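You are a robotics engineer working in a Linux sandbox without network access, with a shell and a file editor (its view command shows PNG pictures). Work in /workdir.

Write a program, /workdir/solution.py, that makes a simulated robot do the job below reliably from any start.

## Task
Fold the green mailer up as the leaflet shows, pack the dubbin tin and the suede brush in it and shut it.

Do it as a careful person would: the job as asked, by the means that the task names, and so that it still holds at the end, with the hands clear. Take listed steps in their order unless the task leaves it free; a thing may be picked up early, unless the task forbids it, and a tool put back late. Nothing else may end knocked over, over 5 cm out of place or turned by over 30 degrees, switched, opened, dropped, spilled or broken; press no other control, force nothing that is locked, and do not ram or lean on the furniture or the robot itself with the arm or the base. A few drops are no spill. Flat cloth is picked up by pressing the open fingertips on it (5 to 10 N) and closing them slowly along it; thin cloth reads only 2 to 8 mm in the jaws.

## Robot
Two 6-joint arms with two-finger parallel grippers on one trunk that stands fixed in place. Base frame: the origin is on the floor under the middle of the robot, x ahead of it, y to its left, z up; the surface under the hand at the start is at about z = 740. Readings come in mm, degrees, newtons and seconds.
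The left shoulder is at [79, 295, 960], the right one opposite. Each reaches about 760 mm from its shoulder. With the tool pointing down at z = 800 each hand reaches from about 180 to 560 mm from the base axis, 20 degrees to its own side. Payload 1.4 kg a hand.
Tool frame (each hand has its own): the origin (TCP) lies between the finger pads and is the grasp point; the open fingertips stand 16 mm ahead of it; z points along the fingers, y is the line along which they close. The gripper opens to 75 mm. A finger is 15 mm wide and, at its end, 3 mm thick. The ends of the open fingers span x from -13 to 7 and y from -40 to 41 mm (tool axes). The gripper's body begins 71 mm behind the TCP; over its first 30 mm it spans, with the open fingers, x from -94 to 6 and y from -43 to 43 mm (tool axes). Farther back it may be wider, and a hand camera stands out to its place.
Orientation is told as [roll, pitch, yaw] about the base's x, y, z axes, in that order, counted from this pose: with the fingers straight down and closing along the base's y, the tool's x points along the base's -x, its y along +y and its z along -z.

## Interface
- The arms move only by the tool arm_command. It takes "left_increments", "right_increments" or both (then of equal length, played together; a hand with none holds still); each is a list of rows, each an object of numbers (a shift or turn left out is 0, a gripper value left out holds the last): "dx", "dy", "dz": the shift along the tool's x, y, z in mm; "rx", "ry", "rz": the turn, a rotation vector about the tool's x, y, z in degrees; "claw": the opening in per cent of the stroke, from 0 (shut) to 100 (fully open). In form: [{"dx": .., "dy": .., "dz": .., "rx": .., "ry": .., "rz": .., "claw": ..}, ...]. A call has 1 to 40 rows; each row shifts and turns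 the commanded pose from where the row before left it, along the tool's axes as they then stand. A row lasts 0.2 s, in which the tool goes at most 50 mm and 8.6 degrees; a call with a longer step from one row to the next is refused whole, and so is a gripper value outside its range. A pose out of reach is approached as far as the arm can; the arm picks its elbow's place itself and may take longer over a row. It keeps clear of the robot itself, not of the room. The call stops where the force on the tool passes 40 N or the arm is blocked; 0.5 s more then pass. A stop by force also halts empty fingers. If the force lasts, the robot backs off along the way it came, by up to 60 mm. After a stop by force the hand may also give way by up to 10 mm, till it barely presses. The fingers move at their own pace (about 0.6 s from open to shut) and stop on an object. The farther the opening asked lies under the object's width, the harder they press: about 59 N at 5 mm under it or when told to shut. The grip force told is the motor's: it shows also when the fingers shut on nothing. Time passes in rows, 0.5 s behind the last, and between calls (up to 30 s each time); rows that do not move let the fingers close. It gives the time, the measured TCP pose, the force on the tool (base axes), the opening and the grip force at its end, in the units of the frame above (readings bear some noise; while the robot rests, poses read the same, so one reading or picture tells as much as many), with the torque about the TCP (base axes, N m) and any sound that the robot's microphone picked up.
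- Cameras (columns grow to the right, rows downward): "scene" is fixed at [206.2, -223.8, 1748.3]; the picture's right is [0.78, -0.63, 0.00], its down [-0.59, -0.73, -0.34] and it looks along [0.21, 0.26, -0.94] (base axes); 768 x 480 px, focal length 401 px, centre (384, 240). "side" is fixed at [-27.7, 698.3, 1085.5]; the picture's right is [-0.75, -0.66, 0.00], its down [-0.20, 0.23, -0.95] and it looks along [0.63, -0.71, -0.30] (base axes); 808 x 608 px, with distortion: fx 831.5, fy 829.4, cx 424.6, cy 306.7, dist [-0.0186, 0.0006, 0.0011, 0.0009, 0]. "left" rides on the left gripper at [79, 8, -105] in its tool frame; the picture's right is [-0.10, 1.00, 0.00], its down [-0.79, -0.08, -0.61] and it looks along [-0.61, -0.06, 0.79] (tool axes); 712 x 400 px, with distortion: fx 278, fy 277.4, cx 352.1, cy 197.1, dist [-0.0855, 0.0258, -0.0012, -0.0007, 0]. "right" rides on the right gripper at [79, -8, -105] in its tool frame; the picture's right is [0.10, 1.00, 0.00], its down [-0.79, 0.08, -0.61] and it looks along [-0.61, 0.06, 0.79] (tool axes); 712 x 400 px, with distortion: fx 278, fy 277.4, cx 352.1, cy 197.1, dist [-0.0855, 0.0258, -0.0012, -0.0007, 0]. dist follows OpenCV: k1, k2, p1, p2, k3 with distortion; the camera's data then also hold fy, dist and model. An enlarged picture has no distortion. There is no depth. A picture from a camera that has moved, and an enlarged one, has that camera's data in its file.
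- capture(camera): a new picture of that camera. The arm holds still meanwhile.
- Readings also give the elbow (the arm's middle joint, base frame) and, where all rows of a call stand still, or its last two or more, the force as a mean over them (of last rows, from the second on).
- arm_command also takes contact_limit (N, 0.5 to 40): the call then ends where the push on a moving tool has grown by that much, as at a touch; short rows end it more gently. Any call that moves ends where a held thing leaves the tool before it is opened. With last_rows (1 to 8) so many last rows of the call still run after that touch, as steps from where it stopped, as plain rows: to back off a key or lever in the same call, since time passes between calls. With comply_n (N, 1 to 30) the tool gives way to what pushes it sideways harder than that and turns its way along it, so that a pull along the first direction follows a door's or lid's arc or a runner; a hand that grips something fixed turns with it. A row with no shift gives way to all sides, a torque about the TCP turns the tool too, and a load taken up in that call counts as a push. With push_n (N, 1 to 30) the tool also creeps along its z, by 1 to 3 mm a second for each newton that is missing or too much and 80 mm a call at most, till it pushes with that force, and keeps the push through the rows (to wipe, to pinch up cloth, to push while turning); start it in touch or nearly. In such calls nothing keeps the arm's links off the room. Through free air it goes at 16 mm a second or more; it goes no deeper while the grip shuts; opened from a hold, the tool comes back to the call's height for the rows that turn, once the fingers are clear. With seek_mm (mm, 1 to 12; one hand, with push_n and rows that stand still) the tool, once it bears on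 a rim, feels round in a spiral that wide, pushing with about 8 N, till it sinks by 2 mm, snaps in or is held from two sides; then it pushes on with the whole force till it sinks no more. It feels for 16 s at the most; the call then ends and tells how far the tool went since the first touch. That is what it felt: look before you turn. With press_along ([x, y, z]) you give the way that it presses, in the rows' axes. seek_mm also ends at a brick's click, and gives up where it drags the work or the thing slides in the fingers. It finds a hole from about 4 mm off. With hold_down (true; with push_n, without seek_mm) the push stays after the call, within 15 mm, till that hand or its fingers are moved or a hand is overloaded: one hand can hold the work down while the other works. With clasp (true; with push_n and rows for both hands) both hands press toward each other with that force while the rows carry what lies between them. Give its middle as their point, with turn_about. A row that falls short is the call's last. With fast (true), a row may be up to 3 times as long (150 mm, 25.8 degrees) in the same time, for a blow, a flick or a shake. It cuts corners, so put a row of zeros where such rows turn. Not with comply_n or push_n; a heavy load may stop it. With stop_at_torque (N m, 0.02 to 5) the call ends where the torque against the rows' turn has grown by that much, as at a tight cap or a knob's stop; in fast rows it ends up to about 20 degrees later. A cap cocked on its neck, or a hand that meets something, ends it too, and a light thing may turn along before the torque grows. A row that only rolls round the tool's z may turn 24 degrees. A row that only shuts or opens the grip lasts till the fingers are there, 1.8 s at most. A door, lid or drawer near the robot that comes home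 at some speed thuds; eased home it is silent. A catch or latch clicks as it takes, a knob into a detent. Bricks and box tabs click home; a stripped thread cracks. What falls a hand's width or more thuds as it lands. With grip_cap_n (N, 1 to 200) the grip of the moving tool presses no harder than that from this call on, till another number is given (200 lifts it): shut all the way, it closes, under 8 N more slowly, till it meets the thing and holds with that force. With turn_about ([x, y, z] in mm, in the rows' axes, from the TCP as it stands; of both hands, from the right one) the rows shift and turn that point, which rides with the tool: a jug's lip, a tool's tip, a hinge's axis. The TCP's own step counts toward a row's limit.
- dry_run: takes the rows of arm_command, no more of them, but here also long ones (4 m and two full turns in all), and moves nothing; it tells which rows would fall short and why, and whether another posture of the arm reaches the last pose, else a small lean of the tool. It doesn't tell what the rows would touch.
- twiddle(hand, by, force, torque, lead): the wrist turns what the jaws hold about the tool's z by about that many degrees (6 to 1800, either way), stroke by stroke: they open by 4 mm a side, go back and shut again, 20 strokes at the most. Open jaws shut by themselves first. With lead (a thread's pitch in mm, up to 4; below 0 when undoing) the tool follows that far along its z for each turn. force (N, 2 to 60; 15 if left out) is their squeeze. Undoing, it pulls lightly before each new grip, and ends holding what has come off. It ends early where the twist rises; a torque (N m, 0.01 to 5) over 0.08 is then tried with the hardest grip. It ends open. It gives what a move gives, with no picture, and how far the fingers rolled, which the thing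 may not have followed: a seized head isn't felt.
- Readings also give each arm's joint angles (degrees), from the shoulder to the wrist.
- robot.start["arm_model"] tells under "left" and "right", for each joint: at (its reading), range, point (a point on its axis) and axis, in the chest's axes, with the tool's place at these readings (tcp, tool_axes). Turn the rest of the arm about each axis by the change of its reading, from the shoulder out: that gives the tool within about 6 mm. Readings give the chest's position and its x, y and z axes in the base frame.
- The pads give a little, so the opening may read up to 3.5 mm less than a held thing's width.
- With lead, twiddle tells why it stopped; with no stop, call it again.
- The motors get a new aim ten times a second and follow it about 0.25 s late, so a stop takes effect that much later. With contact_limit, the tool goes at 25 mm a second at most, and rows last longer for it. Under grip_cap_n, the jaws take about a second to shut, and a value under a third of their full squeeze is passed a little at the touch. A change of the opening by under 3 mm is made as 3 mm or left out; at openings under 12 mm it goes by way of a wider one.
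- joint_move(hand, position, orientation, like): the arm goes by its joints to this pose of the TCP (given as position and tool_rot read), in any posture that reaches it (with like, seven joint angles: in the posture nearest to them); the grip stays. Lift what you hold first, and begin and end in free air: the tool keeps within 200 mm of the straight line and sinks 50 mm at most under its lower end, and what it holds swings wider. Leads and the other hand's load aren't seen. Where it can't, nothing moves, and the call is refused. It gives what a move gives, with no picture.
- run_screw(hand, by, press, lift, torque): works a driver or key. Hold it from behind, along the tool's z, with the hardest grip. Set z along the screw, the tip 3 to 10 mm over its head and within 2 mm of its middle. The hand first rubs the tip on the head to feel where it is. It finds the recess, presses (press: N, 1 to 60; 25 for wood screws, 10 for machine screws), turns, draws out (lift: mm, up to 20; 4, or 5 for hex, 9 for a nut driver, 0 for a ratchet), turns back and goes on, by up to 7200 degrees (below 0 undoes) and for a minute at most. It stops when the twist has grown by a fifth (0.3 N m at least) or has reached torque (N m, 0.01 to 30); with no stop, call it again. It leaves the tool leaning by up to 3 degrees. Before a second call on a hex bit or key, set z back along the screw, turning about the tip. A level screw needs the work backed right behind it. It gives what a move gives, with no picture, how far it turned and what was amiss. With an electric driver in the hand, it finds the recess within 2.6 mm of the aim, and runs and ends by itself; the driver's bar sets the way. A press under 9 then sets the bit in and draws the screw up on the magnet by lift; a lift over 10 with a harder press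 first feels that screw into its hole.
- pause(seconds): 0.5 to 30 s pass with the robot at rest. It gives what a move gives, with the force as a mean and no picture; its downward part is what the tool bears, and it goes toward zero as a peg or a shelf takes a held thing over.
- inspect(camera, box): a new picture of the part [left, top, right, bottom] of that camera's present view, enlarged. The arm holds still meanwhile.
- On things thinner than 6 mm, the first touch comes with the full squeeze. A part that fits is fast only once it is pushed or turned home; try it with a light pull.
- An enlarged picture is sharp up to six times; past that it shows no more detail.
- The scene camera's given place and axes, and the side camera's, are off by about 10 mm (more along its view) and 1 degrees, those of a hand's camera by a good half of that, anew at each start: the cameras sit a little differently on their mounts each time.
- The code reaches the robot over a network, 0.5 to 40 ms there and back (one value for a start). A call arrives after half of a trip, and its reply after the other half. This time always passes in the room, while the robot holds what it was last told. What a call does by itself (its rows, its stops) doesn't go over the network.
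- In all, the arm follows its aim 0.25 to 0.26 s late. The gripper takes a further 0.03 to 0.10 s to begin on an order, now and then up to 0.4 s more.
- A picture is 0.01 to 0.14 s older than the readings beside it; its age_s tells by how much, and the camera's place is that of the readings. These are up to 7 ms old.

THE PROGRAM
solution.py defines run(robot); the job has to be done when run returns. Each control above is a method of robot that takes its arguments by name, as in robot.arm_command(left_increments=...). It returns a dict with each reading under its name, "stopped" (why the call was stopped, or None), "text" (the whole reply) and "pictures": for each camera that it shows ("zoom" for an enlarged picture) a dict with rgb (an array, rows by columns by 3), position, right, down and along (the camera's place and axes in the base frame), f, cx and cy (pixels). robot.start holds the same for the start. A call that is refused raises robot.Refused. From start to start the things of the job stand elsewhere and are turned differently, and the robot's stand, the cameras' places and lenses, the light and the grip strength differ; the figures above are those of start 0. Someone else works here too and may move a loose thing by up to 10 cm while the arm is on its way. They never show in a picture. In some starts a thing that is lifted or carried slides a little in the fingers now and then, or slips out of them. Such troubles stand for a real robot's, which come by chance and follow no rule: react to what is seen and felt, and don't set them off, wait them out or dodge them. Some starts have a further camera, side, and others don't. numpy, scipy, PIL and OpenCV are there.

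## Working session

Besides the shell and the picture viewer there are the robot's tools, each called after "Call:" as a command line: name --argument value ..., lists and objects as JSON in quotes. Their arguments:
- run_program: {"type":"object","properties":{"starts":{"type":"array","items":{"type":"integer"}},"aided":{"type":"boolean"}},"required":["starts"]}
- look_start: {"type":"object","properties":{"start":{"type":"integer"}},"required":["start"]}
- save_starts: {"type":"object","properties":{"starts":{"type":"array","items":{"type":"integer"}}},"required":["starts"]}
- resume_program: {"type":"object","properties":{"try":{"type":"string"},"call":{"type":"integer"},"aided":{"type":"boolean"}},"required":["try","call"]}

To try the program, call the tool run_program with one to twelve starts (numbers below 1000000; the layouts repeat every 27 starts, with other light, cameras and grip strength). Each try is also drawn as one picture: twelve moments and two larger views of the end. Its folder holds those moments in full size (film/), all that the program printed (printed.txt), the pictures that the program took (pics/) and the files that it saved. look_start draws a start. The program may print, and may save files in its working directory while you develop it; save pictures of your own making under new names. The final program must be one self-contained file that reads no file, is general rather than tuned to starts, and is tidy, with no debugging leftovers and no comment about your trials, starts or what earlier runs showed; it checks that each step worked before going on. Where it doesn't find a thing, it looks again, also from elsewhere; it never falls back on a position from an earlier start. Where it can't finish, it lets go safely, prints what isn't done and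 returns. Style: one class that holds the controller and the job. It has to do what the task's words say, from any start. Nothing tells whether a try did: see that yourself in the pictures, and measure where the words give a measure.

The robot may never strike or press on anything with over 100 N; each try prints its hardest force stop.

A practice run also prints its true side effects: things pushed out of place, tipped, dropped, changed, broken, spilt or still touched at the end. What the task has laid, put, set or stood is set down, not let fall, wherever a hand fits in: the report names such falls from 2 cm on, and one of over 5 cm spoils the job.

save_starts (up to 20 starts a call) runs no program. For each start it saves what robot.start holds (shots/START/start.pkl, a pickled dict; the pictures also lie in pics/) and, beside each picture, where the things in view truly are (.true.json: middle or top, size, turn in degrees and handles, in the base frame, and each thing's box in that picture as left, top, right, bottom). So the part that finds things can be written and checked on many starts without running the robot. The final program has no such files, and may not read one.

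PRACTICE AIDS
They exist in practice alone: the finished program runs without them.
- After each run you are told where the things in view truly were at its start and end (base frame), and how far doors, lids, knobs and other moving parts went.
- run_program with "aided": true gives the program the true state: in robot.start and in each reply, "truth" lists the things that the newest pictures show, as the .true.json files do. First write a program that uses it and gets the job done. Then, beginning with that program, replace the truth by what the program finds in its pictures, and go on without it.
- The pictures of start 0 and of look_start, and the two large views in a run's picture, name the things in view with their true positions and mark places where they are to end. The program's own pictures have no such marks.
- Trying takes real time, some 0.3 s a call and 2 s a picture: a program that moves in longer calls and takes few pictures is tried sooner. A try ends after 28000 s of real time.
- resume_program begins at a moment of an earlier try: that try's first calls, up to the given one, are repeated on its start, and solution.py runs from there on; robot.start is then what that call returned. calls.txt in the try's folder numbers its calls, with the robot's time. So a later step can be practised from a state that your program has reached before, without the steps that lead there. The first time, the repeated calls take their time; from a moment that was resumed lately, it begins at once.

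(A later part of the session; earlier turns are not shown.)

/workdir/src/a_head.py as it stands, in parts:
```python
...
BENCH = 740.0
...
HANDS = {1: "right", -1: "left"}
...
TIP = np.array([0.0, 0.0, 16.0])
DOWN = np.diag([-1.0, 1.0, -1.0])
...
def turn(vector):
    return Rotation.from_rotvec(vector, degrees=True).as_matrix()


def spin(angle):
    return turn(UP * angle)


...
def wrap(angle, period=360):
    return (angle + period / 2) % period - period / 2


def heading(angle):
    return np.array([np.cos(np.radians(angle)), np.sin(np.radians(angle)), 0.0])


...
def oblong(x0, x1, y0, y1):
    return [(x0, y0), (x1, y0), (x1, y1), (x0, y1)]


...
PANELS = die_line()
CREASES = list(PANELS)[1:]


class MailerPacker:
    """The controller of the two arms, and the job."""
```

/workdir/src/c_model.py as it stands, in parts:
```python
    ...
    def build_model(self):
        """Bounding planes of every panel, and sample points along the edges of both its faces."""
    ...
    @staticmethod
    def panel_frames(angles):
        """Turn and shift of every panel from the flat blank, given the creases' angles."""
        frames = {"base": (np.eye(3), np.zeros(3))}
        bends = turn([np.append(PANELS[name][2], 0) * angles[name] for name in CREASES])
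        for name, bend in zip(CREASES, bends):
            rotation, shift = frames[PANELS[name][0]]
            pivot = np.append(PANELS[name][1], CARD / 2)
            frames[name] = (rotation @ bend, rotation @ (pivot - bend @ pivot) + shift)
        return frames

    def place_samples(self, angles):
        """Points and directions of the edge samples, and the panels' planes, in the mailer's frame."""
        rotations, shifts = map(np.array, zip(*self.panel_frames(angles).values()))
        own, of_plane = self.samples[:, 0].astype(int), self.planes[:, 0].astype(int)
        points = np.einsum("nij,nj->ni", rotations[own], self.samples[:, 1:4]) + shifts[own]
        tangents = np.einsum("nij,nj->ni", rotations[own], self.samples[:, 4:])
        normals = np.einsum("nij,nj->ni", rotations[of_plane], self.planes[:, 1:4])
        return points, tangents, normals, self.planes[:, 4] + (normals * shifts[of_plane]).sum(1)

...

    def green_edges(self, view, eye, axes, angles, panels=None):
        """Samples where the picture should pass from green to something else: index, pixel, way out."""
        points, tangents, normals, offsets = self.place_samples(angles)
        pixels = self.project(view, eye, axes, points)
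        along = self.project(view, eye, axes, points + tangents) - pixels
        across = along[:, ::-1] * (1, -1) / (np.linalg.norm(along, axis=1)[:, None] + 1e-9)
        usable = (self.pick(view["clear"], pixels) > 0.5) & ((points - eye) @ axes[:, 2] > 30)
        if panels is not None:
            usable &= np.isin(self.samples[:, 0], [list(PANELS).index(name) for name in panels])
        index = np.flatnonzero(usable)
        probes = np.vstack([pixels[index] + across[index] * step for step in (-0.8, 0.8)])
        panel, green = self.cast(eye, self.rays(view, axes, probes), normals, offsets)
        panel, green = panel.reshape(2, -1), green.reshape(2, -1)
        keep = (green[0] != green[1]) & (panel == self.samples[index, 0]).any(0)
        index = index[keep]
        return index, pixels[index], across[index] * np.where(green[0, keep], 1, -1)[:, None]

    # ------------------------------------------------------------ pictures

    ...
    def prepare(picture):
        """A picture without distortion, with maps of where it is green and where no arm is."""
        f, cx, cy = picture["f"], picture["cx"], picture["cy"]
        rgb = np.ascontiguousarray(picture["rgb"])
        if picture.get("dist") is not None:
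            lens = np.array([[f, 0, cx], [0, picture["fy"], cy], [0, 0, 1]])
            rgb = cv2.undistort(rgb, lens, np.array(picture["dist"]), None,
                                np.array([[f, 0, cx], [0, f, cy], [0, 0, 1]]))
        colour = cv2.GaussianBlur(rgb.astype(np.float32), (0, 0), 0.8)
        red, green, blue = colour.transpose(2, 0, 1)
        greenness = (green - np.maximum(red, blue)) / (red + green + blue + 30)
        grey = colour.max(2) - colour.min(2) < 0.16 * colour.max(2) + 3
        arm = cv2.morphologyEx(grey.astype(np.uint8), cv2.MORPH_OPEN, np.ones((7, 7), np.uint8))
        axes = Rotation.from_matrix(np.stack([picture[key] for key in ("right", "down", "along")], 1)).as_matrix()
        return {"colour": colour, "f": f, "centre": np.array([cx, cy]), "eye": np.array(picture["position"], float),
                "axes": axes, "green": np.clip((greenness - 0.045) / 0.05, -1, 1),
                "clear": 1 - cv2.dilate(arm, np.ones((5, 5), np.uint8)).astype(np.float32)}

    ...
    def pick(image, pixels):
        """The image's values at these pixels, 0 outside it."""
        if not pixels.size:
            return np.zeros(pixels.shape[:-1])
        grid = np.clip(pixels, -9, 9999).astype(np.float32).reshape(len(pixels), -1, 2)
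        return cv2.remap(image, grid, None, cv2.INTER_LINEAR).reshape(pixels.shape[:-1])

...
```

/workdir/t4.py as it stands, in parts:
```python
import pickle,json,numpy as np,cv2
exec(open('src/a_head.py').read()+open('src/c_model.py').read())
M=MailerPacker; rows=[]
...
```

View /workdir/v/a.png

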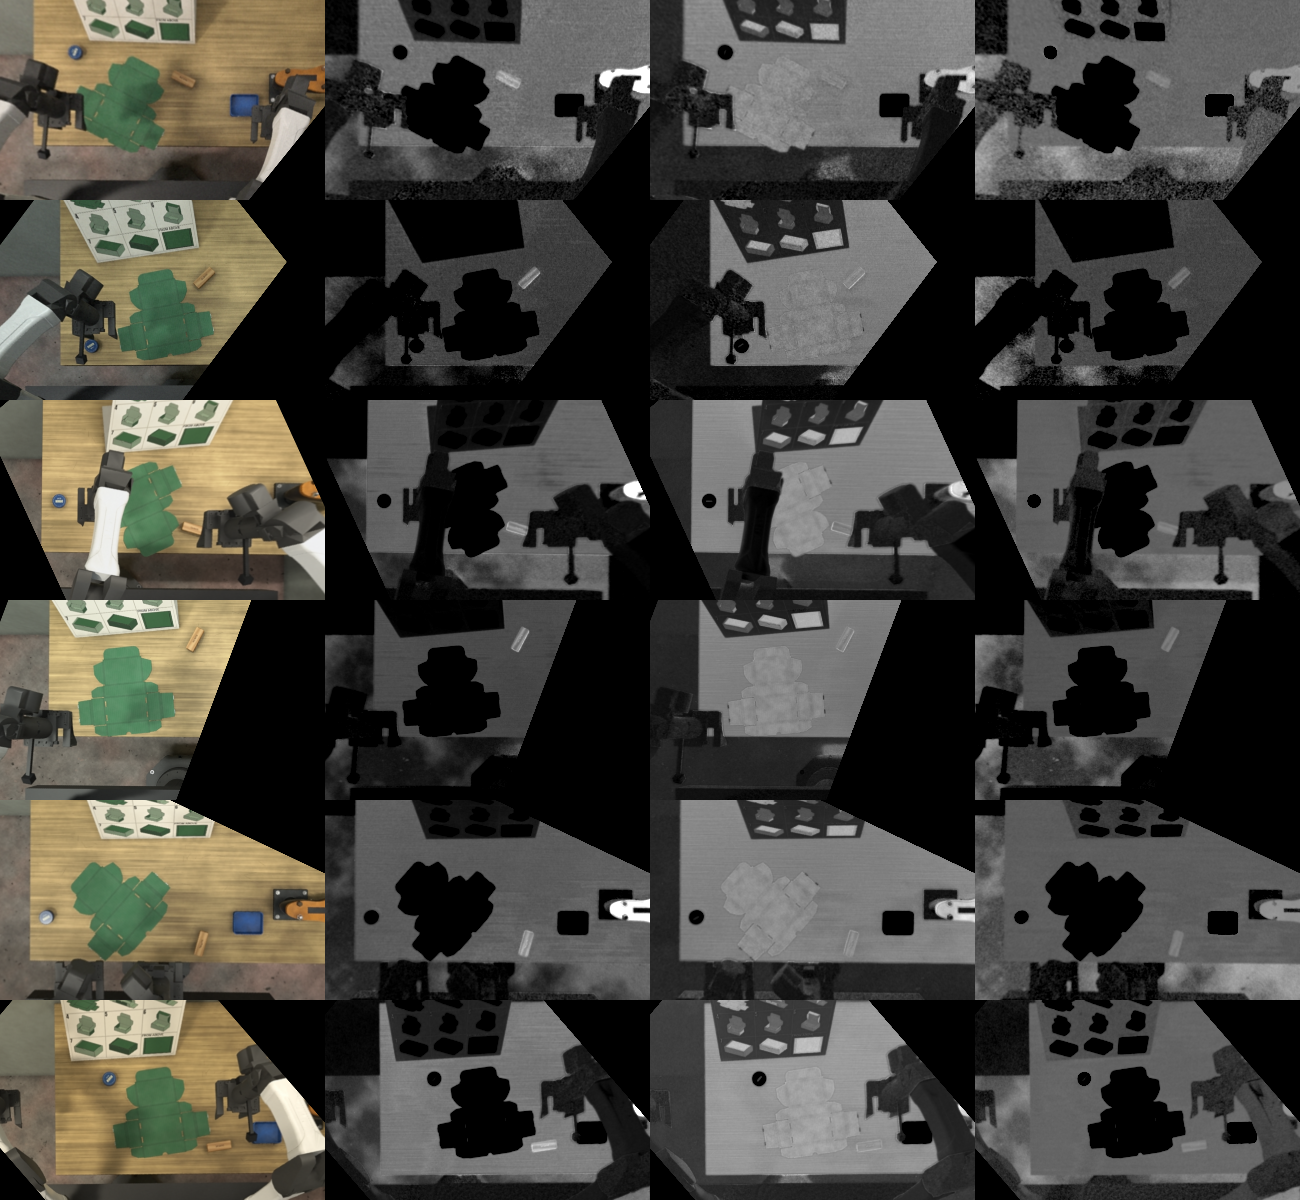

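View /workdir/v/b.png

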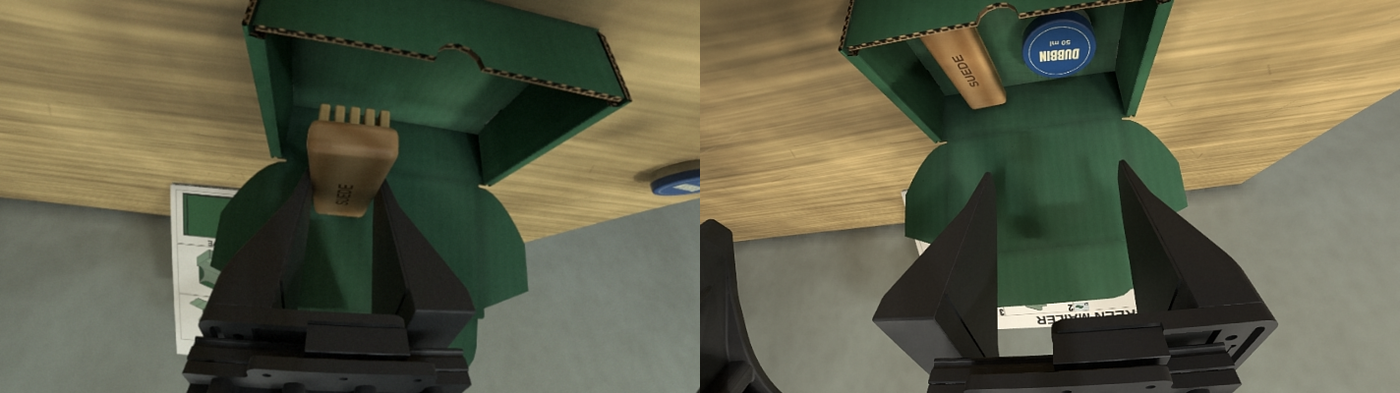

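```bash
cd /workdir && python3 - <<'E'
import re
s=open('src/c_model.py').read()
s=s[:s.index('    # ------------------------------------------------------------ pictures')]
s=s.replace('''    def green_edges(self, view, eye, axes, angles, panels=None):
        """Samples where the picture should pass from green to something else: index, pixel, way out."""
        points, tangents, normals, offsets = self.place_samples(angles)
''','''    def green_edges(self, view, state, panels=None):
        """Samples where the picture should pass from green to something else: index, pixel, way out."""
        eye, axes = self.camera_at_mailer(view, state)
        points, tangents, normals, offsets = self.place_samples(state)
''')
s=s.replace('''    def panel_frames(angles):
        """Turn and shift of every panel from the flat blank, given the creases' angles."""
        frames = {"base": (np.eye(3), np.zeros(3))}
        bends = turn([np.append(PANELS[name][2], 0) * angles[name] for name in CREASES])
''','''    def panel_frames(state):
        """Turn and shift of every panel from the flat blank, given the creases' angles."""
        frames = {"base": (np.eye(3), np.zeros(3))}
        bends = turn([np.append(PANELS[name][2], 0) * state[slot] for name, slot in CREASES.items()])
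''')
s=s.replace('def place_samples(self, angles):','def place_samples(self, state):').replace('self.panel_frames(angles)','self.panel_frames(state)')
open('src/c_model.py','w').write(s)
s=open('src/a_head.py').read()
s=s.replace('CREASES = list(PANELS)[1:]\n','''
# The estimated state: the mailer's x, y and yaw, the angle of each crease, and the errors
# (a turn and a shift) of the right hand, the left hand and the scene camera (0).
POSE = slice(0, 3)
CREASES = {name: 3 + index for index, name in enumerate(list(PANELS)[1:])}
ERRORS = {1: slice(19, 25), -1: slice(25, 31), 0: slice(31, 37)}

# Outline seen from above, and the heights between which the thing shows its colour.
THINGS = {
    "tin": (np.array([27 * heading(angle)[:2] for angle in range(0, 360, 15)]), (0, 20)),
    "brush": (np.array(oblong(-47.5, 47.5, -17, 17)), (10, 24)),
}
CELL = 4.0
''')
open('src/a_head.py','w').write(s)
E
cat > src/d_vision.py <<'E'
    # ------------------------------------------------------------ pictures

    def prepare(self, picture, side=0):
        """A picture without distortion, with its colour maps and the camera's place on its carrier."""
        f, cx, cy = picture["f"], picture["cx"], picture["cy"]
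        rgb = np.ascontiguousarray(picture["rgb"])
        if picture.get("dist") is not None:
            lens = np.array([[f, 0, cx], [0, picture["fy"], cy], [0, 0, 1]])
            rgb = cv2.undistort(rgb, lens, np.array(picture["dist"]), None,
                                np.array([[f, 0, cx], [0, f, cy], [0, 0, 1]]))
        colour = cv2.GaussianBlur(rgb.astype(np.float32), (0, 0), 0.8)
        red, green, blue = colour.transpose(2, 0, 1)
        total, chroma = red + green + blue + 30, colour.max(2) - colour.min(2)
        grey = chroma < 0.2 * colour.max(2) + 3
        arm = cv2.morphologyEx(grey.astype(np.uint8), cv2.MORPH_OPEN, np.ones((7, 7), np.uint8))
        view = {"side": side, "f": f, "centre": np.array([cx, cy]), "colour": colour, "chroma": chroma,
                "green": np.clip(((green - np.maximum(red, blue)) / total - 0.045) / 0.05, -1, 1),
                "clear": 1 - cv2.dilate(arm, np.ones((5, 5), np.uint8)).astype(np.float32),
                "yellow": (green - blue) / total, "hue": (red - green) / (abs(red - blue) + 10)}
        eye = np.array(picture["position"], float)
        axes = Rotation.from_matrix(np.stack([picture[key] for key in ("right", "down", "along")], 1)).as_matrix()
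        if not side:
            return {**view, "carrier": (eye, np.eye(3)), "eye": np.zeros(3), "axes": axes}
        position, rotation = self.reading(side)
        view.update(carrier=(position + rotation @ TIP, rotation), axes=rotation.T @ axes,
                    eye=rotation.T @ (eye - position) - TIP + self.mount[side])
        for sign in (1, -1):
            inner = self.opening(side) / 2 - 2
            finger = [(x, sign * (inner + y), z) for z, xs, thick in FINGER for x in xs for y in (0, thick + 4)]
            hull = cv2.convexHull(self.project(view, view["eye"], view["axes"], np.array(finger)).astype(np.int32))
            cv2.fillConvexPoly(view["clear"], hull, 0)
        return view

    def capture(self, side=0):
        camera = HANDS.get(side, "scene")
        self.reply = {**self.reply, **self.robot.capture(camera=camera)}
        return self.prepare(self.reply["pictures"][camera], side)

    def enlarge(self, points, margin):
        """An enlarged scene picture round these points of the room."""
        eye, axes = self.camera(self.scene, self.state)
        pixels = self.project(self.scene, eye, axes, points)
        margin *= self.scene["f"] / (eye[2] - BENCH)
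        size = np.array(self.scene["green"].shape[::-1])
        low, high = np.clip(pixels.min(0) - margin, 0, size - 40), np.clip(pixels.max(0) + margin, 40, size)
        reply = self.robot.inspect(camera="scene", box=[int(value) for value in (*low, *high)])
        return self.prepare(reply["pictures"]["zoom"])

    @staticmethod
    def camera(view, state):
        """Where the camera of this view is in the room."""
        (position, rotation), error = view["carrier"], state[ERRORS[view["side"]]]
        true = rotation @ turn(error[:3])
        return position + rotation @ error[3:] + true @ view["eye"], true @ view["axes"]

    def camera_at_mailer(self, view, state):
        eye, axes = self.camera(view, state)
        back = spin(-state[2])
        return back @ (eye - (*state[:2], BENCH)), back @ axes

    @staticmethod
    def project(view, eye, axes, points):
        local = (points - eye) @ axes
        return view["centre"] + view["f"] * local[..., :2] / np.maximum(local[..., 2:], 1)

    @staticmethod
    def rays(view, axes, pixels):
        flat = (pixels - view["centre"]) / view["f"]
        return flat @ axes[:, :2].T + axes[:, 2]

    @staticmethod
    def pick(image, pixels):
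        """The image's values at these pixels, 0 outside it."""
        if not pixels.size:
            return np.zeros(pixels.shape[:-1])
        grid = np.clip(pixels, -9, 9999).astype(np.float32).reshape(len(pixels), -1, 2)
        return cv2.remap(image, grid, None, cv2.INTER_LINEAR).reshape(pixels.shape[:-1])

    def top_view(self, view, image, low, high, cell, height=0):
        """The image laid onto a level plane, as a grid indexed by x and y from the corner low."""
        xs, ys = np.meshgrid(*(np.arange(a, b, cell) for a, b in zip(low, high)), indexing="ij")
        points = np.stack([xs, ys, np.full(xs.shape, BENCH + height)], -1)
        return self.pick(image, self.project(view, *self.camera(view, self.state), points))

    def shadow(self, view, solids, centre, cell, height=0):
        """The convex solids as the camera sees them on a level plane, in a square grid round centre."""
        eye = self.camera(view, self.state)[0]
        outlines = [(eye + (solid - eye) * (BENCH + height - eye[2]) / (solid[:, 2:] - eye[2]))[:, :2] - centre
                    for solid in solids]
        half = int((max(abs(outline).max() for outline in outlines) + 14) / cell)
        mask = np.zeros((2 * half + 1, 2 * half + 1), np.uint8)
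        for outline in outlines:
            corners = np.round((outline[:, ::-1] / cell + half) * 16).astype(np.int32)
            cv2.fillConvexPoly(mask, cv2.convexHull(corners), 1, shift=4)
        return mask

    @staticmethod
    def best_match(grid, mask, rim):
        """Contrast and cell of the place where the grid is highest on the mask and lowest round it."""
        ring = cv2.dilate(mask, cv2.getStructuringElement(cv2.MORPH_ELLIPSE, (2 * rim + 1,) * 2)) - mask
        kernel = (mask / mask.sum() - ring / ring.sum()).astype(np.float32)
        contrast = cv2.filter2D(grid, -1, kernel, borderType=cv2.BORDER_CONSTANT)
        return contrast.max(), np.array(np.unravel_index(contrast.argmax(), contrast.shape))

    def calibrate_mount(self, side, view):
        """Shift the hand's camera on its mount so that the open fingertips lie where it sees them."""
        rays = []
        for tip in FINGERTIPS:
            column, row = self.project(view, view["eye"], view["axes"], tip).astype(int) - (30, 32)
            window = view["chroma"][row:row + 70, column:column + 60]
            dull = (window < 0.55 * np.percentile(window[:8], 20)).astype(np.uint8)
            labels = cv2.connectedComponents(cv2.morphologyEx(dull, cv2.MORPH_OPEN, np.ones((2, 2), np.uint8)))[1]
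            rows, columns = np.nonzero(labels == np.bincount(labels[-1], labels[-1] > 0).argmax())
            peak = np.array([column + columns[rows <= rows.min() + 2].mean(), row + rows.min()])
            rays.append(self.rays(view, view["axes"], peak))
        depths = np.linalg.lstsq(np.stack([rays[0], -rays[1]], 1), FINGERTIPS[0] - FINGERTIPS[1], rcond=None)[0]
        shift = FINGERTIPS.mean(0) - view["eye"] - depths @ rays / 2
        if np.linalg.norm(shift) > 18:
            return False
        self.mount[side] = self.mount[side] + shift
        view["eye"] = view["eye"] + shift
        return True

    # ------------------------------------------------------------ finding the mailer

    def edge_profiles(self, view, pixels, ways, steps):
        """From -1 to 1: how clearly green ends at these steps along each pixel's way out."""
        spots = pixels[:, None] + ways[:, None] * steps[:, None]
        inside, outside = (self.pick(view["green"], spots + ways[:, None] * step) for step in (-1.5, 1.5))
        return (inside - outside) / 2 * self.pick(view["clear"], spots)

    def agreement(self, view, state, slack=1.5, panels=None):
        """How many of the expected edges the picture shows, and how many are expected."""
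        _, pixels, ways = self.green_edges(view, state, panels)
        strengths = self.edge_profiles(view, pixels, ways, np.arange(-slack, slack + 0.1))
        return np.clip(strengths.max(1, initial=0) / 0.6, 0, 1).sum(), len(pixels)

    def merit(self, view, state, slack=1.5, panels=None):
        shown, expected = self.agreement(view, state, slack, panels)
        return shown - 0.45 * expected

    def align(self, view, state, reaches, panels=None):
        """Draw the model's edges onto the picture's: the new state, and what is then known of it."""
        slots = np.r_[POSE, ERRORS[view["side"]], [] if panels else list(CREASES.values())].astype(int)
        prior = information = np.linalg.inv(self.spread)
        for reach in reaches:
            index, pixels, ways = self.green_edges(view, state, panels)
            if len(index) < 12:
                break
            steps = np.arange(-reach, reach + 0.1, 0.5)
            profiles = self.edge_profiles(view, pixels, ways, steps)
            best = (profiles * (1 - 0.4 * abs(steps) / reach)).argmax(1)
            peaks = np.maximum(profiles, 0) ** 2 * (abs(steps - steps[best, None]) <= 2)
            gaps, found = peaks @ steps / (peaks.sum(1) + 1e-9), peaks.max(1) > 0.16
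            points = self.place_samples(state)[0][index]
            slopes = np.zeros((len(index), len(state)))
            for slot in slots:
                nudged = state + 0.01 * np.eye(len(state))[slot]
                moved = self.place_samples(nudged)[0][index] if slot in CREASES.values() else points
                shifted = self.project(view, *self.camera_at_mailer(view, nudged), moved)
                slopes[:, slot] = ((shifted - pixels) * ways).sum(1) / 0.01
            change = np.zeros(len(state))
            for width in (reach / 2, reach / 4, reach / 6, reach / 8):
                weights = found / (1 + ((gaps - slopes @ change) / max(1, width)) ** 2) / max(1.5, reach / 3) ** 2
                information = prior + slopes.T @ (slopes * weights[:, None])
                change = np.linalg.solve(information, slopes.T @ (weights * gaps) - prior @ (state - self.state))
            state = state + change
        return state, information

    def search_mailer(self, view, reach, swing):
        """The state with the mailer put where its silhouette best matches the green in the view."""
        low, high = self.state[:2] - reach - 260, self.state[:2] + reach + 260
        grid = self.top_view(view, view["green"] * view["clear"], low, high, CELL)
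        points = self.place_samples(self.state)[0]
        matches = []
        for yaw in self.state[2] + np.arange(-swing, swing + 1, 4):
            placed = points @ spin(yaw).T + (*self.state[:2], BENCH)
            solids = [placed[self.samples[:, 0] == index] for index in range(len(PANELS))]
            contrast, cell = self.best_match(grid, self.shadow(view, solids, self.state[:2], CELL), 3)
            matches.append((contrast, *(low + cell * CELL), yaw))
        return np.r_[max(matches)[1:], self.state[3:]]

    def scan_crease(self, view, state, name, span, slack):
        """The state with this crease at the angle that the picture bears out best."""
        slot, trials = CREASES[name], []
        for angle in np.r_[state[slot], np.arange(span[0], span[1] + 1, 3 if name in LONG_ARMED else 6)]:
            trial = state.copy()
            trial[slot] = angle
            trials.append((self.merit(view, trial, slack) - abs(angle - self.state[slot]) / 25, angle))
        trial[slot] = max(trials)[1]
        return trial

    def fit_mailer(self, view, unsure=None, search=None):
        """Update the state from a picture, trying the unsure creases over their spans.

        Gives the share of the expected edges that were found, or None where too few are in view.
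        """
        unsure, loose = unsure or {}, set()
        for name, (parent, *_) in PANELS.items():
            if name in unsure or parent in loose:
                loose.add(name)
        firm = [name for name in PANELS if name not in loose]
        deviations = self.random.multivariate_normal(np.zeros(len(self.state)), self.spread, 6)
        deviations[:, list(CREASES.values())] = 0
        starts = [self.search_mailer(view, *search)] if search else []
        best = None
        for start in (*starts, self.state, *(self.state + deviations)):
            state = self.align(view, start, (24, 16, 10, 6, 3), firm)[0]
            shown, expected = self.agreement(view, state, 2.5, firm)
            if best is None or shown - 0.45 * expected > best[0]:
                best = shown - 0.45 * expected, state
            if shown > 0.85 * expected > 25:
                break
        state = best[1]
        for slack in (3.5, 2.5):
            for name, span in unsure.items():
                state = self.scan_crease(view, state, name, span, slack)
        state, information = self.align(view, state, (8, 5, 3, 3))
        shown, expected = self.agreement(view, state)
        if expected < 25:
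            return None
        if shown > GOOD_FIT * expected:
            self.state, self.spread = state, np.linalg.inv(information)
        return shown / expected

    def doubt(self, slots, amount):
        """Widen the uncertainty of these entries of the state."""
        slots = np.arange(len(self.state))[slots]
        self.spread[slots, slots] += np.square(amount)

    # ------------------------------------------------------------ finding the things and the free bench

    def colour_of(self, view, name):
        """From -1 to 1: how much each pixel looks like the tin, the brush or the bench."""
        yellow, hue = view["yellow"], view["hue"]
        wood = (yellow > 0.06) & (hue > 0.05) & (hue < 0.6)
        if wood.mean() > 0.15 or view["side"] not in self.wood:
            self.wood[view["side"]] = np.median(yellow[wood]), np.median(hue[wood])
        wood_yellow, wood_hue = self.wood[view["side"]]
        dull = np.clip((0.55 * wood_yellow - yellow) / 0.02, -1, 1)
        if name == "tin":
            return np.where(dull > 0, dull * np.clip(0.4 - yellow / 0.06, 0.1, 1), dull).astype(np.float32)
        redder = np.clip((hue - wood_hue - 0.06) / 0.04, -1, 1)
        if name == "brush":
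            return np.where(dull > 0, -0.3, np.minimum(redder, (wood_hue + 0.3 - hue) / 0.04).clip(-1)).astype(np.float32)
        return np.minimum(np.minimum(-dull, -redder), (hue - wood_hue + 0.1) / 0.03).clip(-1).astype(np.float32)

    def find_thing(self, view, name, centre, reach, floor=0):
        """Contrast and pose of the best match for the tin or the brush within reach of centre."""
        outline, heights = THINGS[name]
        image, height = self.colour_of(view, name), floor + np.mean(heights)
        yaws = np.arange(0, 180, 9) if name == "brush" else np.zeros(1)
        for cell in (3.0, 1.0):
            low = np.array(centre[:2]) - reach - 60
            grid = self.top_view(view, image, low, low + 2 * (reach + 60), cell, height)
            matches = []
            for yaw in yaws:
                solid = np.array([(*corner, floor + z) for corner in outline for z in heights]) @ spin(yaw).T
                mask = self.shadow(view, [solid + (*centre[:2], BENCH)], centre[:2], cell, height)
                contrast, place = self.best_match(grid, mask, round(7 / cell))
                matches.append((contrast, *(low + place * cell), yaw))
            contrast, *centre = max(matches)
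            yaws, reach = centre[2] + np.arange(-8, 9, 2) * (name == "brush"), 15
        return contrast, np.array(centre)

    def note_bench(self, view):
        """Add the bare wood that this view shows to the map of the bench."""
        wood = self.top_view(view, self.colour_of(view, "bench"), *ROOM, CELL) > 0
        eye = self.camera(view, self.state)[0]
        self.bare |= wood & (np.linalg.norm(self.cells - eye[:2], axis=-1) < 1.3 * (eye[2] - BENCH))
E
python3 - <<'E'
s=open('/workdir/src/a_head.py').read()
s=s.replace('CELL = 4.0\n','''CELL = 4.0
ROOM = (np.array([100.0, -600.0]), np.array([900.0, 600.0]))
GOOD_FIT = 0.6
LONG_ARMED = ("front", "back", "lid")

# A finger's cross-sections (z from the tip, span in x, thickness), and the peaks of the open fingers.
FINGER = ((2, (-9, 7), 3), (-24, (-31, 8), 7), (-50, (-56, 8), 17))
FINGERTIPS = np.array([(5.0, -39.0, 0.0), (5.0, 39.0, 0.0)])
''')
open('/workdir/src/a_head.py','w').write(s)
E
cat > src/b_arms.py <<'E'

    def __init__(self, robot):
        self.robot, self.reply = robot, robot.start
        self.random = np.random.default_rng(0)
        self.state = np.r_[450.0, np.zeros(36)]
        self.spread = np.diag(np.r_[999, 999, 360, [0.3] * 16, ([3] * 3 + [4] * 3) * 2, [0.8] * 3, [9] * 3] ** 2.0)
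        self.mount = {side: np.zeros(3) for side in HANDS}
        self.wood = {}
        self.cells = np.stack(np.meshgrid(*(np.arange(a, b, CELL) for a, b in zip(*ROOM)), indexing="ij"), -1)
        self.bare = np.zeros(self.cells.shape[:2], bool)
        self.build_model()

    def reading(self, side):
        hand = HANDS[side]
        rotation = Rotation.from_euler("xyz", self.reply[f"{hand}_tool_rot"], degrees=True).as_matrix() @ DOWN
        return np.array(self.reply[f"{hand}_position"], float), rotation

    def opening(self, side):
        return self.reply[f"{HANDS[side]}_opening"]

E
cat > t5.py <<'E'
import pickle,json,time,sys
exec(''.join(open(f'src/{n}.py').read() for n in ('a_head','b_arms','c_model','d_vision')))
np.set_printoptions(precision=1,suppress=True,linewidth=200)
class R: pass
sh={1:[],-1:[]}; ims=[]
for s in range(40):
    r=R(); r.start=st=pickle.load(open(f'shots/{s}/start.pkl','rb')); m=MailerPacker(r); t=time.time()
    T={t['name']:t for t in json.load(open(f'shots/{s}/pics/000_scene.true.json'))['things']}
    v=m.prepare(st['pictures']['scene']); q=m.fit_mailer(v,search=(150,180)); o='%2d q%.2f'%(s,q or 0)
    M=T['green mailer']; e=m.state[:2]-M['centre'][:2]; o+=f" e{e} {wrap(m.state[2]-M['yaw']):.1f}"
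    for n,k,c in (('tin','dubbin tin',(480,250)),('brush','suede brush',(520,-250))):
        cc,p=m.find_thing(v,n,c,240); o+=f' {n} {cc:.2f}'
        if k in T: o+=f" {p[:2]-T[k]['centre'][:2]-e}"+(f" {wrap(p[2]-T[k]['yaw'],180):.0f}" if n=='brush' else '')
    eye,ax=m.camera(v,m.state); ys=np.arange(-500,500,10.); ok=np.ones(100,bool)
    for x,z in((340,0),(500,0),(480,100)):
        px=m.project(v,eye,ax,np.stack([ys*0+x,ys,ys*0+740+z],1)); ok&=((px>0)&(px<v['green'].shape[::-1])).all(1)
    o+=' view %d %d'%(ys[ok].min(),ys[ok].max())
    for side,h in HANDS.items():
        w=m.prepare(st['pictures'][h],side)
        try:
            if m.calibrate_mount(side,w): sh[side].append(m.mount[side])
        except Exception as x: pass
    m.note_bench(v); ims.append(m.bare[::-1,::-1].astype(np.uint8)*255)
    print(o,'%.1fs'%(time.time()-t))
for k,a in sh.items(): a=np.array(a); print(k,len(a),np.median(a,0),a.mean(0),a.std(0))
cv2.imwrite('v/a.png',np.vstack([np.hstack(ims[i:i+5]) for i in range(0,20,5)]))
E
python3 t5.py
```

```text
 0 q0.92 e[21.3  2.3] -0.5 tin 1.50 [6.7 3.7] brush 1.27 [-1.3 -1.3] 1 view -500 490 0.7s
 1 q0.96 e[-3.4 26. ] 0.9 tin 1.58 [-0.6  2. ] brush 1.46 [3.4 1. ] 0 view -500 490 0.7s
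 2 q0.87 e[ 6.2 -0.8] -0.3 tin 1.68 [1.8 0.8] brush 1.30 [-1.2  1.8] 0 view -500 490 0.6s
 3 q0.91 e[13.7  2.9] -1.1 tin 1.67 [ 4.3 -2.9] brush 1.54 [-3.7  3.1] -1 view -500 340 0.6s
 4 q0.87 e[-27.5 -13.7] 1.4 tin 1.65 [-0.5 -2.3] brush 1.76 [5.5 4.7] 0 view -500 490 0.6s
 5 q0.86 e[-1.5  6.3] 0.6 tin 1.44 [ 0.5 -0.3] brush 1.69 [-1.5  2.7] 1 view -290 490 0.6s
 6 q0.92 e[6.9 8.4] 0.6 tin 1.63 [-0.9  1.6] brush 1.49 [ 2.1 -1.4] 1 view -500 470 0.6s
 7 q0.90 e[-6.7 23.1] -0.1 tin 1.60 [ 1.7 -0.1] brush 1.67 [-1.3  2.9] -1 view -500 490 0.7s
 8 q0.88 e[10.1  5.2] 0.6 tin 0.77 [2.9 1.8] brush 1.65 [-0.1  1.8] -1 view -300 490 0.6s
 9 q0.88 e[ 7.2 -9.2] 0.1 tin 0.64 [-81.2 -60.8] brush 1.69 [-1.2  1.2] 0 view -310 490 0.7s
10 q0.93 e[1.2 5.4] 0.2 tin 1.58 [1.8 0.6] brush 0.97 [-4.2 -2.4] 1 view -500 490 0.7s
11 q0.96 e[-11.8 -12.3] -0.7 tin 1.67 [3.8 1.3] brush 1.13 [-2.2  1.3] -1 view -500 430 0.6s
12 q0.93 e[-12.5  -3.6] 0.3 tin 1.58 [-0.5  4.6] brush 1.21 [ 0.5 -3.4] 0 view -330 490 0.6s
13 q0.94 e[-2.3  4.4] -0.9 tin 1.61 [5.3 0.6] brush 1.59 [-2.7 -2.4] -1 view -500 490 0.7s
14 q0.80 e[-14.9  -6.1] -0.2 tin 1.63 [ 1.9 -3.9] brush 1.61 [-3.1  4.1] 1 view -500 490 0.7s
15 q0.90 e[ -1.6 -31. ] -0.2 tin 1.61 [ 2.6 -1. ] brush 1.48 [-2.4 -4. ] 0 view -500 490 0.7s
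16 q0.85 e[15.2  2.2] -0.1 tin 1.66 [-0.2 -2.2] brush 1.76 [-0.2  0.8] 0 view -500 460 0.7s
17 q0.90 e[ 9.9 -8.1] -0.6 tin 0.48 [ 4.1 -6.9] brush 1.76 [-1.9 -0.9] 0 view -180 490 0.7s
18 q0.80 e[-10.2  -9. ] 0.3 tin 1.22 [ 2.2 -0. ] brush 1.11 [1.2 1. ] 0 view -500 480 0.8s
19 q0.89 e[-2.4  9.8] -1.1 tin 1.52 [4.4 1.2] brush 1.65 [-4.6 -0.8] -1 view -500 490 0.7s
20 q0.94 e[ 8.3 -3.8] 0.4 tin 1.58 [-2.3  1.8] brush 1.64 [1.7 1.8] 1 view -500 490 0.7s
21 q0.85 e[12.1 -3.7] 1.1 tin 1.60 [-4.1 -2.3] brush 1.35 [3.9 2.7] 0 view -500 490 0.6s
22 q0.92 e[-18.6   0.7] -1.1 tin 1.63 [8.6 2.3] brush 0.41 [121.6 -65.7] 29 view -500 490 0.7s
23 q0.88 e[13.6 -4.9] 0.0 tin 1.65 [-0.6 -0.1] brush 1.71 [-0.6  1.9] -1 view -500 490 0.7s
24 q0.89 e[10.7 13.6] 0.6 tin 1.14 [-1.7  1.4] brush 1.21 [ 1.3 -4.6] 0 view -500 490 0.6s
25 q0.89 e[-15.8  -8.5] -0.4 tin 1.57 [ 2.8 -2.5] brush 1.14 [-0.2 -0.5] 0 view -500 490 0.6s
26 q0.97 e[14.1 -5.6] -0.6 tin 1.38 [1.9 2.6] brush 1.58 [-3.1 -0.4] -1 view -500 490 0.6s
27 q0.87 e[ -7.8 -14.8] -0.1 tin 1.58 [-0.2 -0.2] brush 1.70 [-0.2  0.8] 1 view -500 490 0.6s
28 q0.95 e[42.9 -2.6] 0.9 tin 1.59 [-2.9  2.6] brush 1.62 [2.1 1.6] 2 view -500 490 0.7s
29 q0.91 e[-13.8   5.6] 0.1 tin 1.63 [-1.2  2.4] brush 1.70 [1.8 1.4] 0 view -390 490 0.6s
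30 q0.86 e[28.  12.1] -0.5 tin 1.67 [ 1.  -0.1] brush 1.69 [-1.   2.9] -1 view -500 390 0.6s
31 q0.95 e[ -0.7 -18.2] -0.1 tin 0.49 [  48.7 -122.8] brush 1.67 [-3.3 -2.8] 0 view -500 430 0.6s
32 q0.85 e[17.3 -3.3] 0.1 tin 1.38 [2.7 1.3] brush 1.70 [-2.3  0.3] 1 view -500 490 0.7s
33 q0.95 e[20.1 -1.4] 0.5 tin 1.59 [-0.1  2.4] brush 1.52 [ 0.9 -0.6] 1 view -500 490 0.7s
34 q0.90 e[-13.1   2.4] -0.1 tin 1.62 [2.1 0.6] brush 0.94 [1.1 0.6] -1 view -500 490 0.7s
35 q0.82 e[ -8.4 -11.1] 0.3 tin 1.69 [-0.6  0.1] brush 1.60 [-1.6  1.1] -1 view -500 490 0.8s
36 q0.92 e[12.7  5.3] 0.1 tin 1.56 [1.3 4.7] brush 1.44 [-0.7 -1.3] 0 view -500 490 0.6s
37 q0.97 e[47.8 -9.9] 0.3 tin 1.56 [1.2 2.9] brush 0.42 [-117.8   56.9] 37 view -500 490 0.7s
38 q0.84 e[-18.8  14.3] 0.9 tin 0.75 [-3.2  0.7] brush 0.35 [ 213.8 -419.3] -83 view -500 490 0.7s
39 q0.83 e[-9.2  9.2] 0.3 tin 0.83 [-159.8  -23.2] brush 1.24 [ 0.2 -0.2] 0 view -500 490 0.7s
1 35 [-3.3  0.   4.5] [-1.6  0.1  4.2] [5.3 3.3 4.7]
-1 33 [-1.   0.4  1.8] [-0.9 -0.3  2.4] [4.7 2.7 5.5]
```

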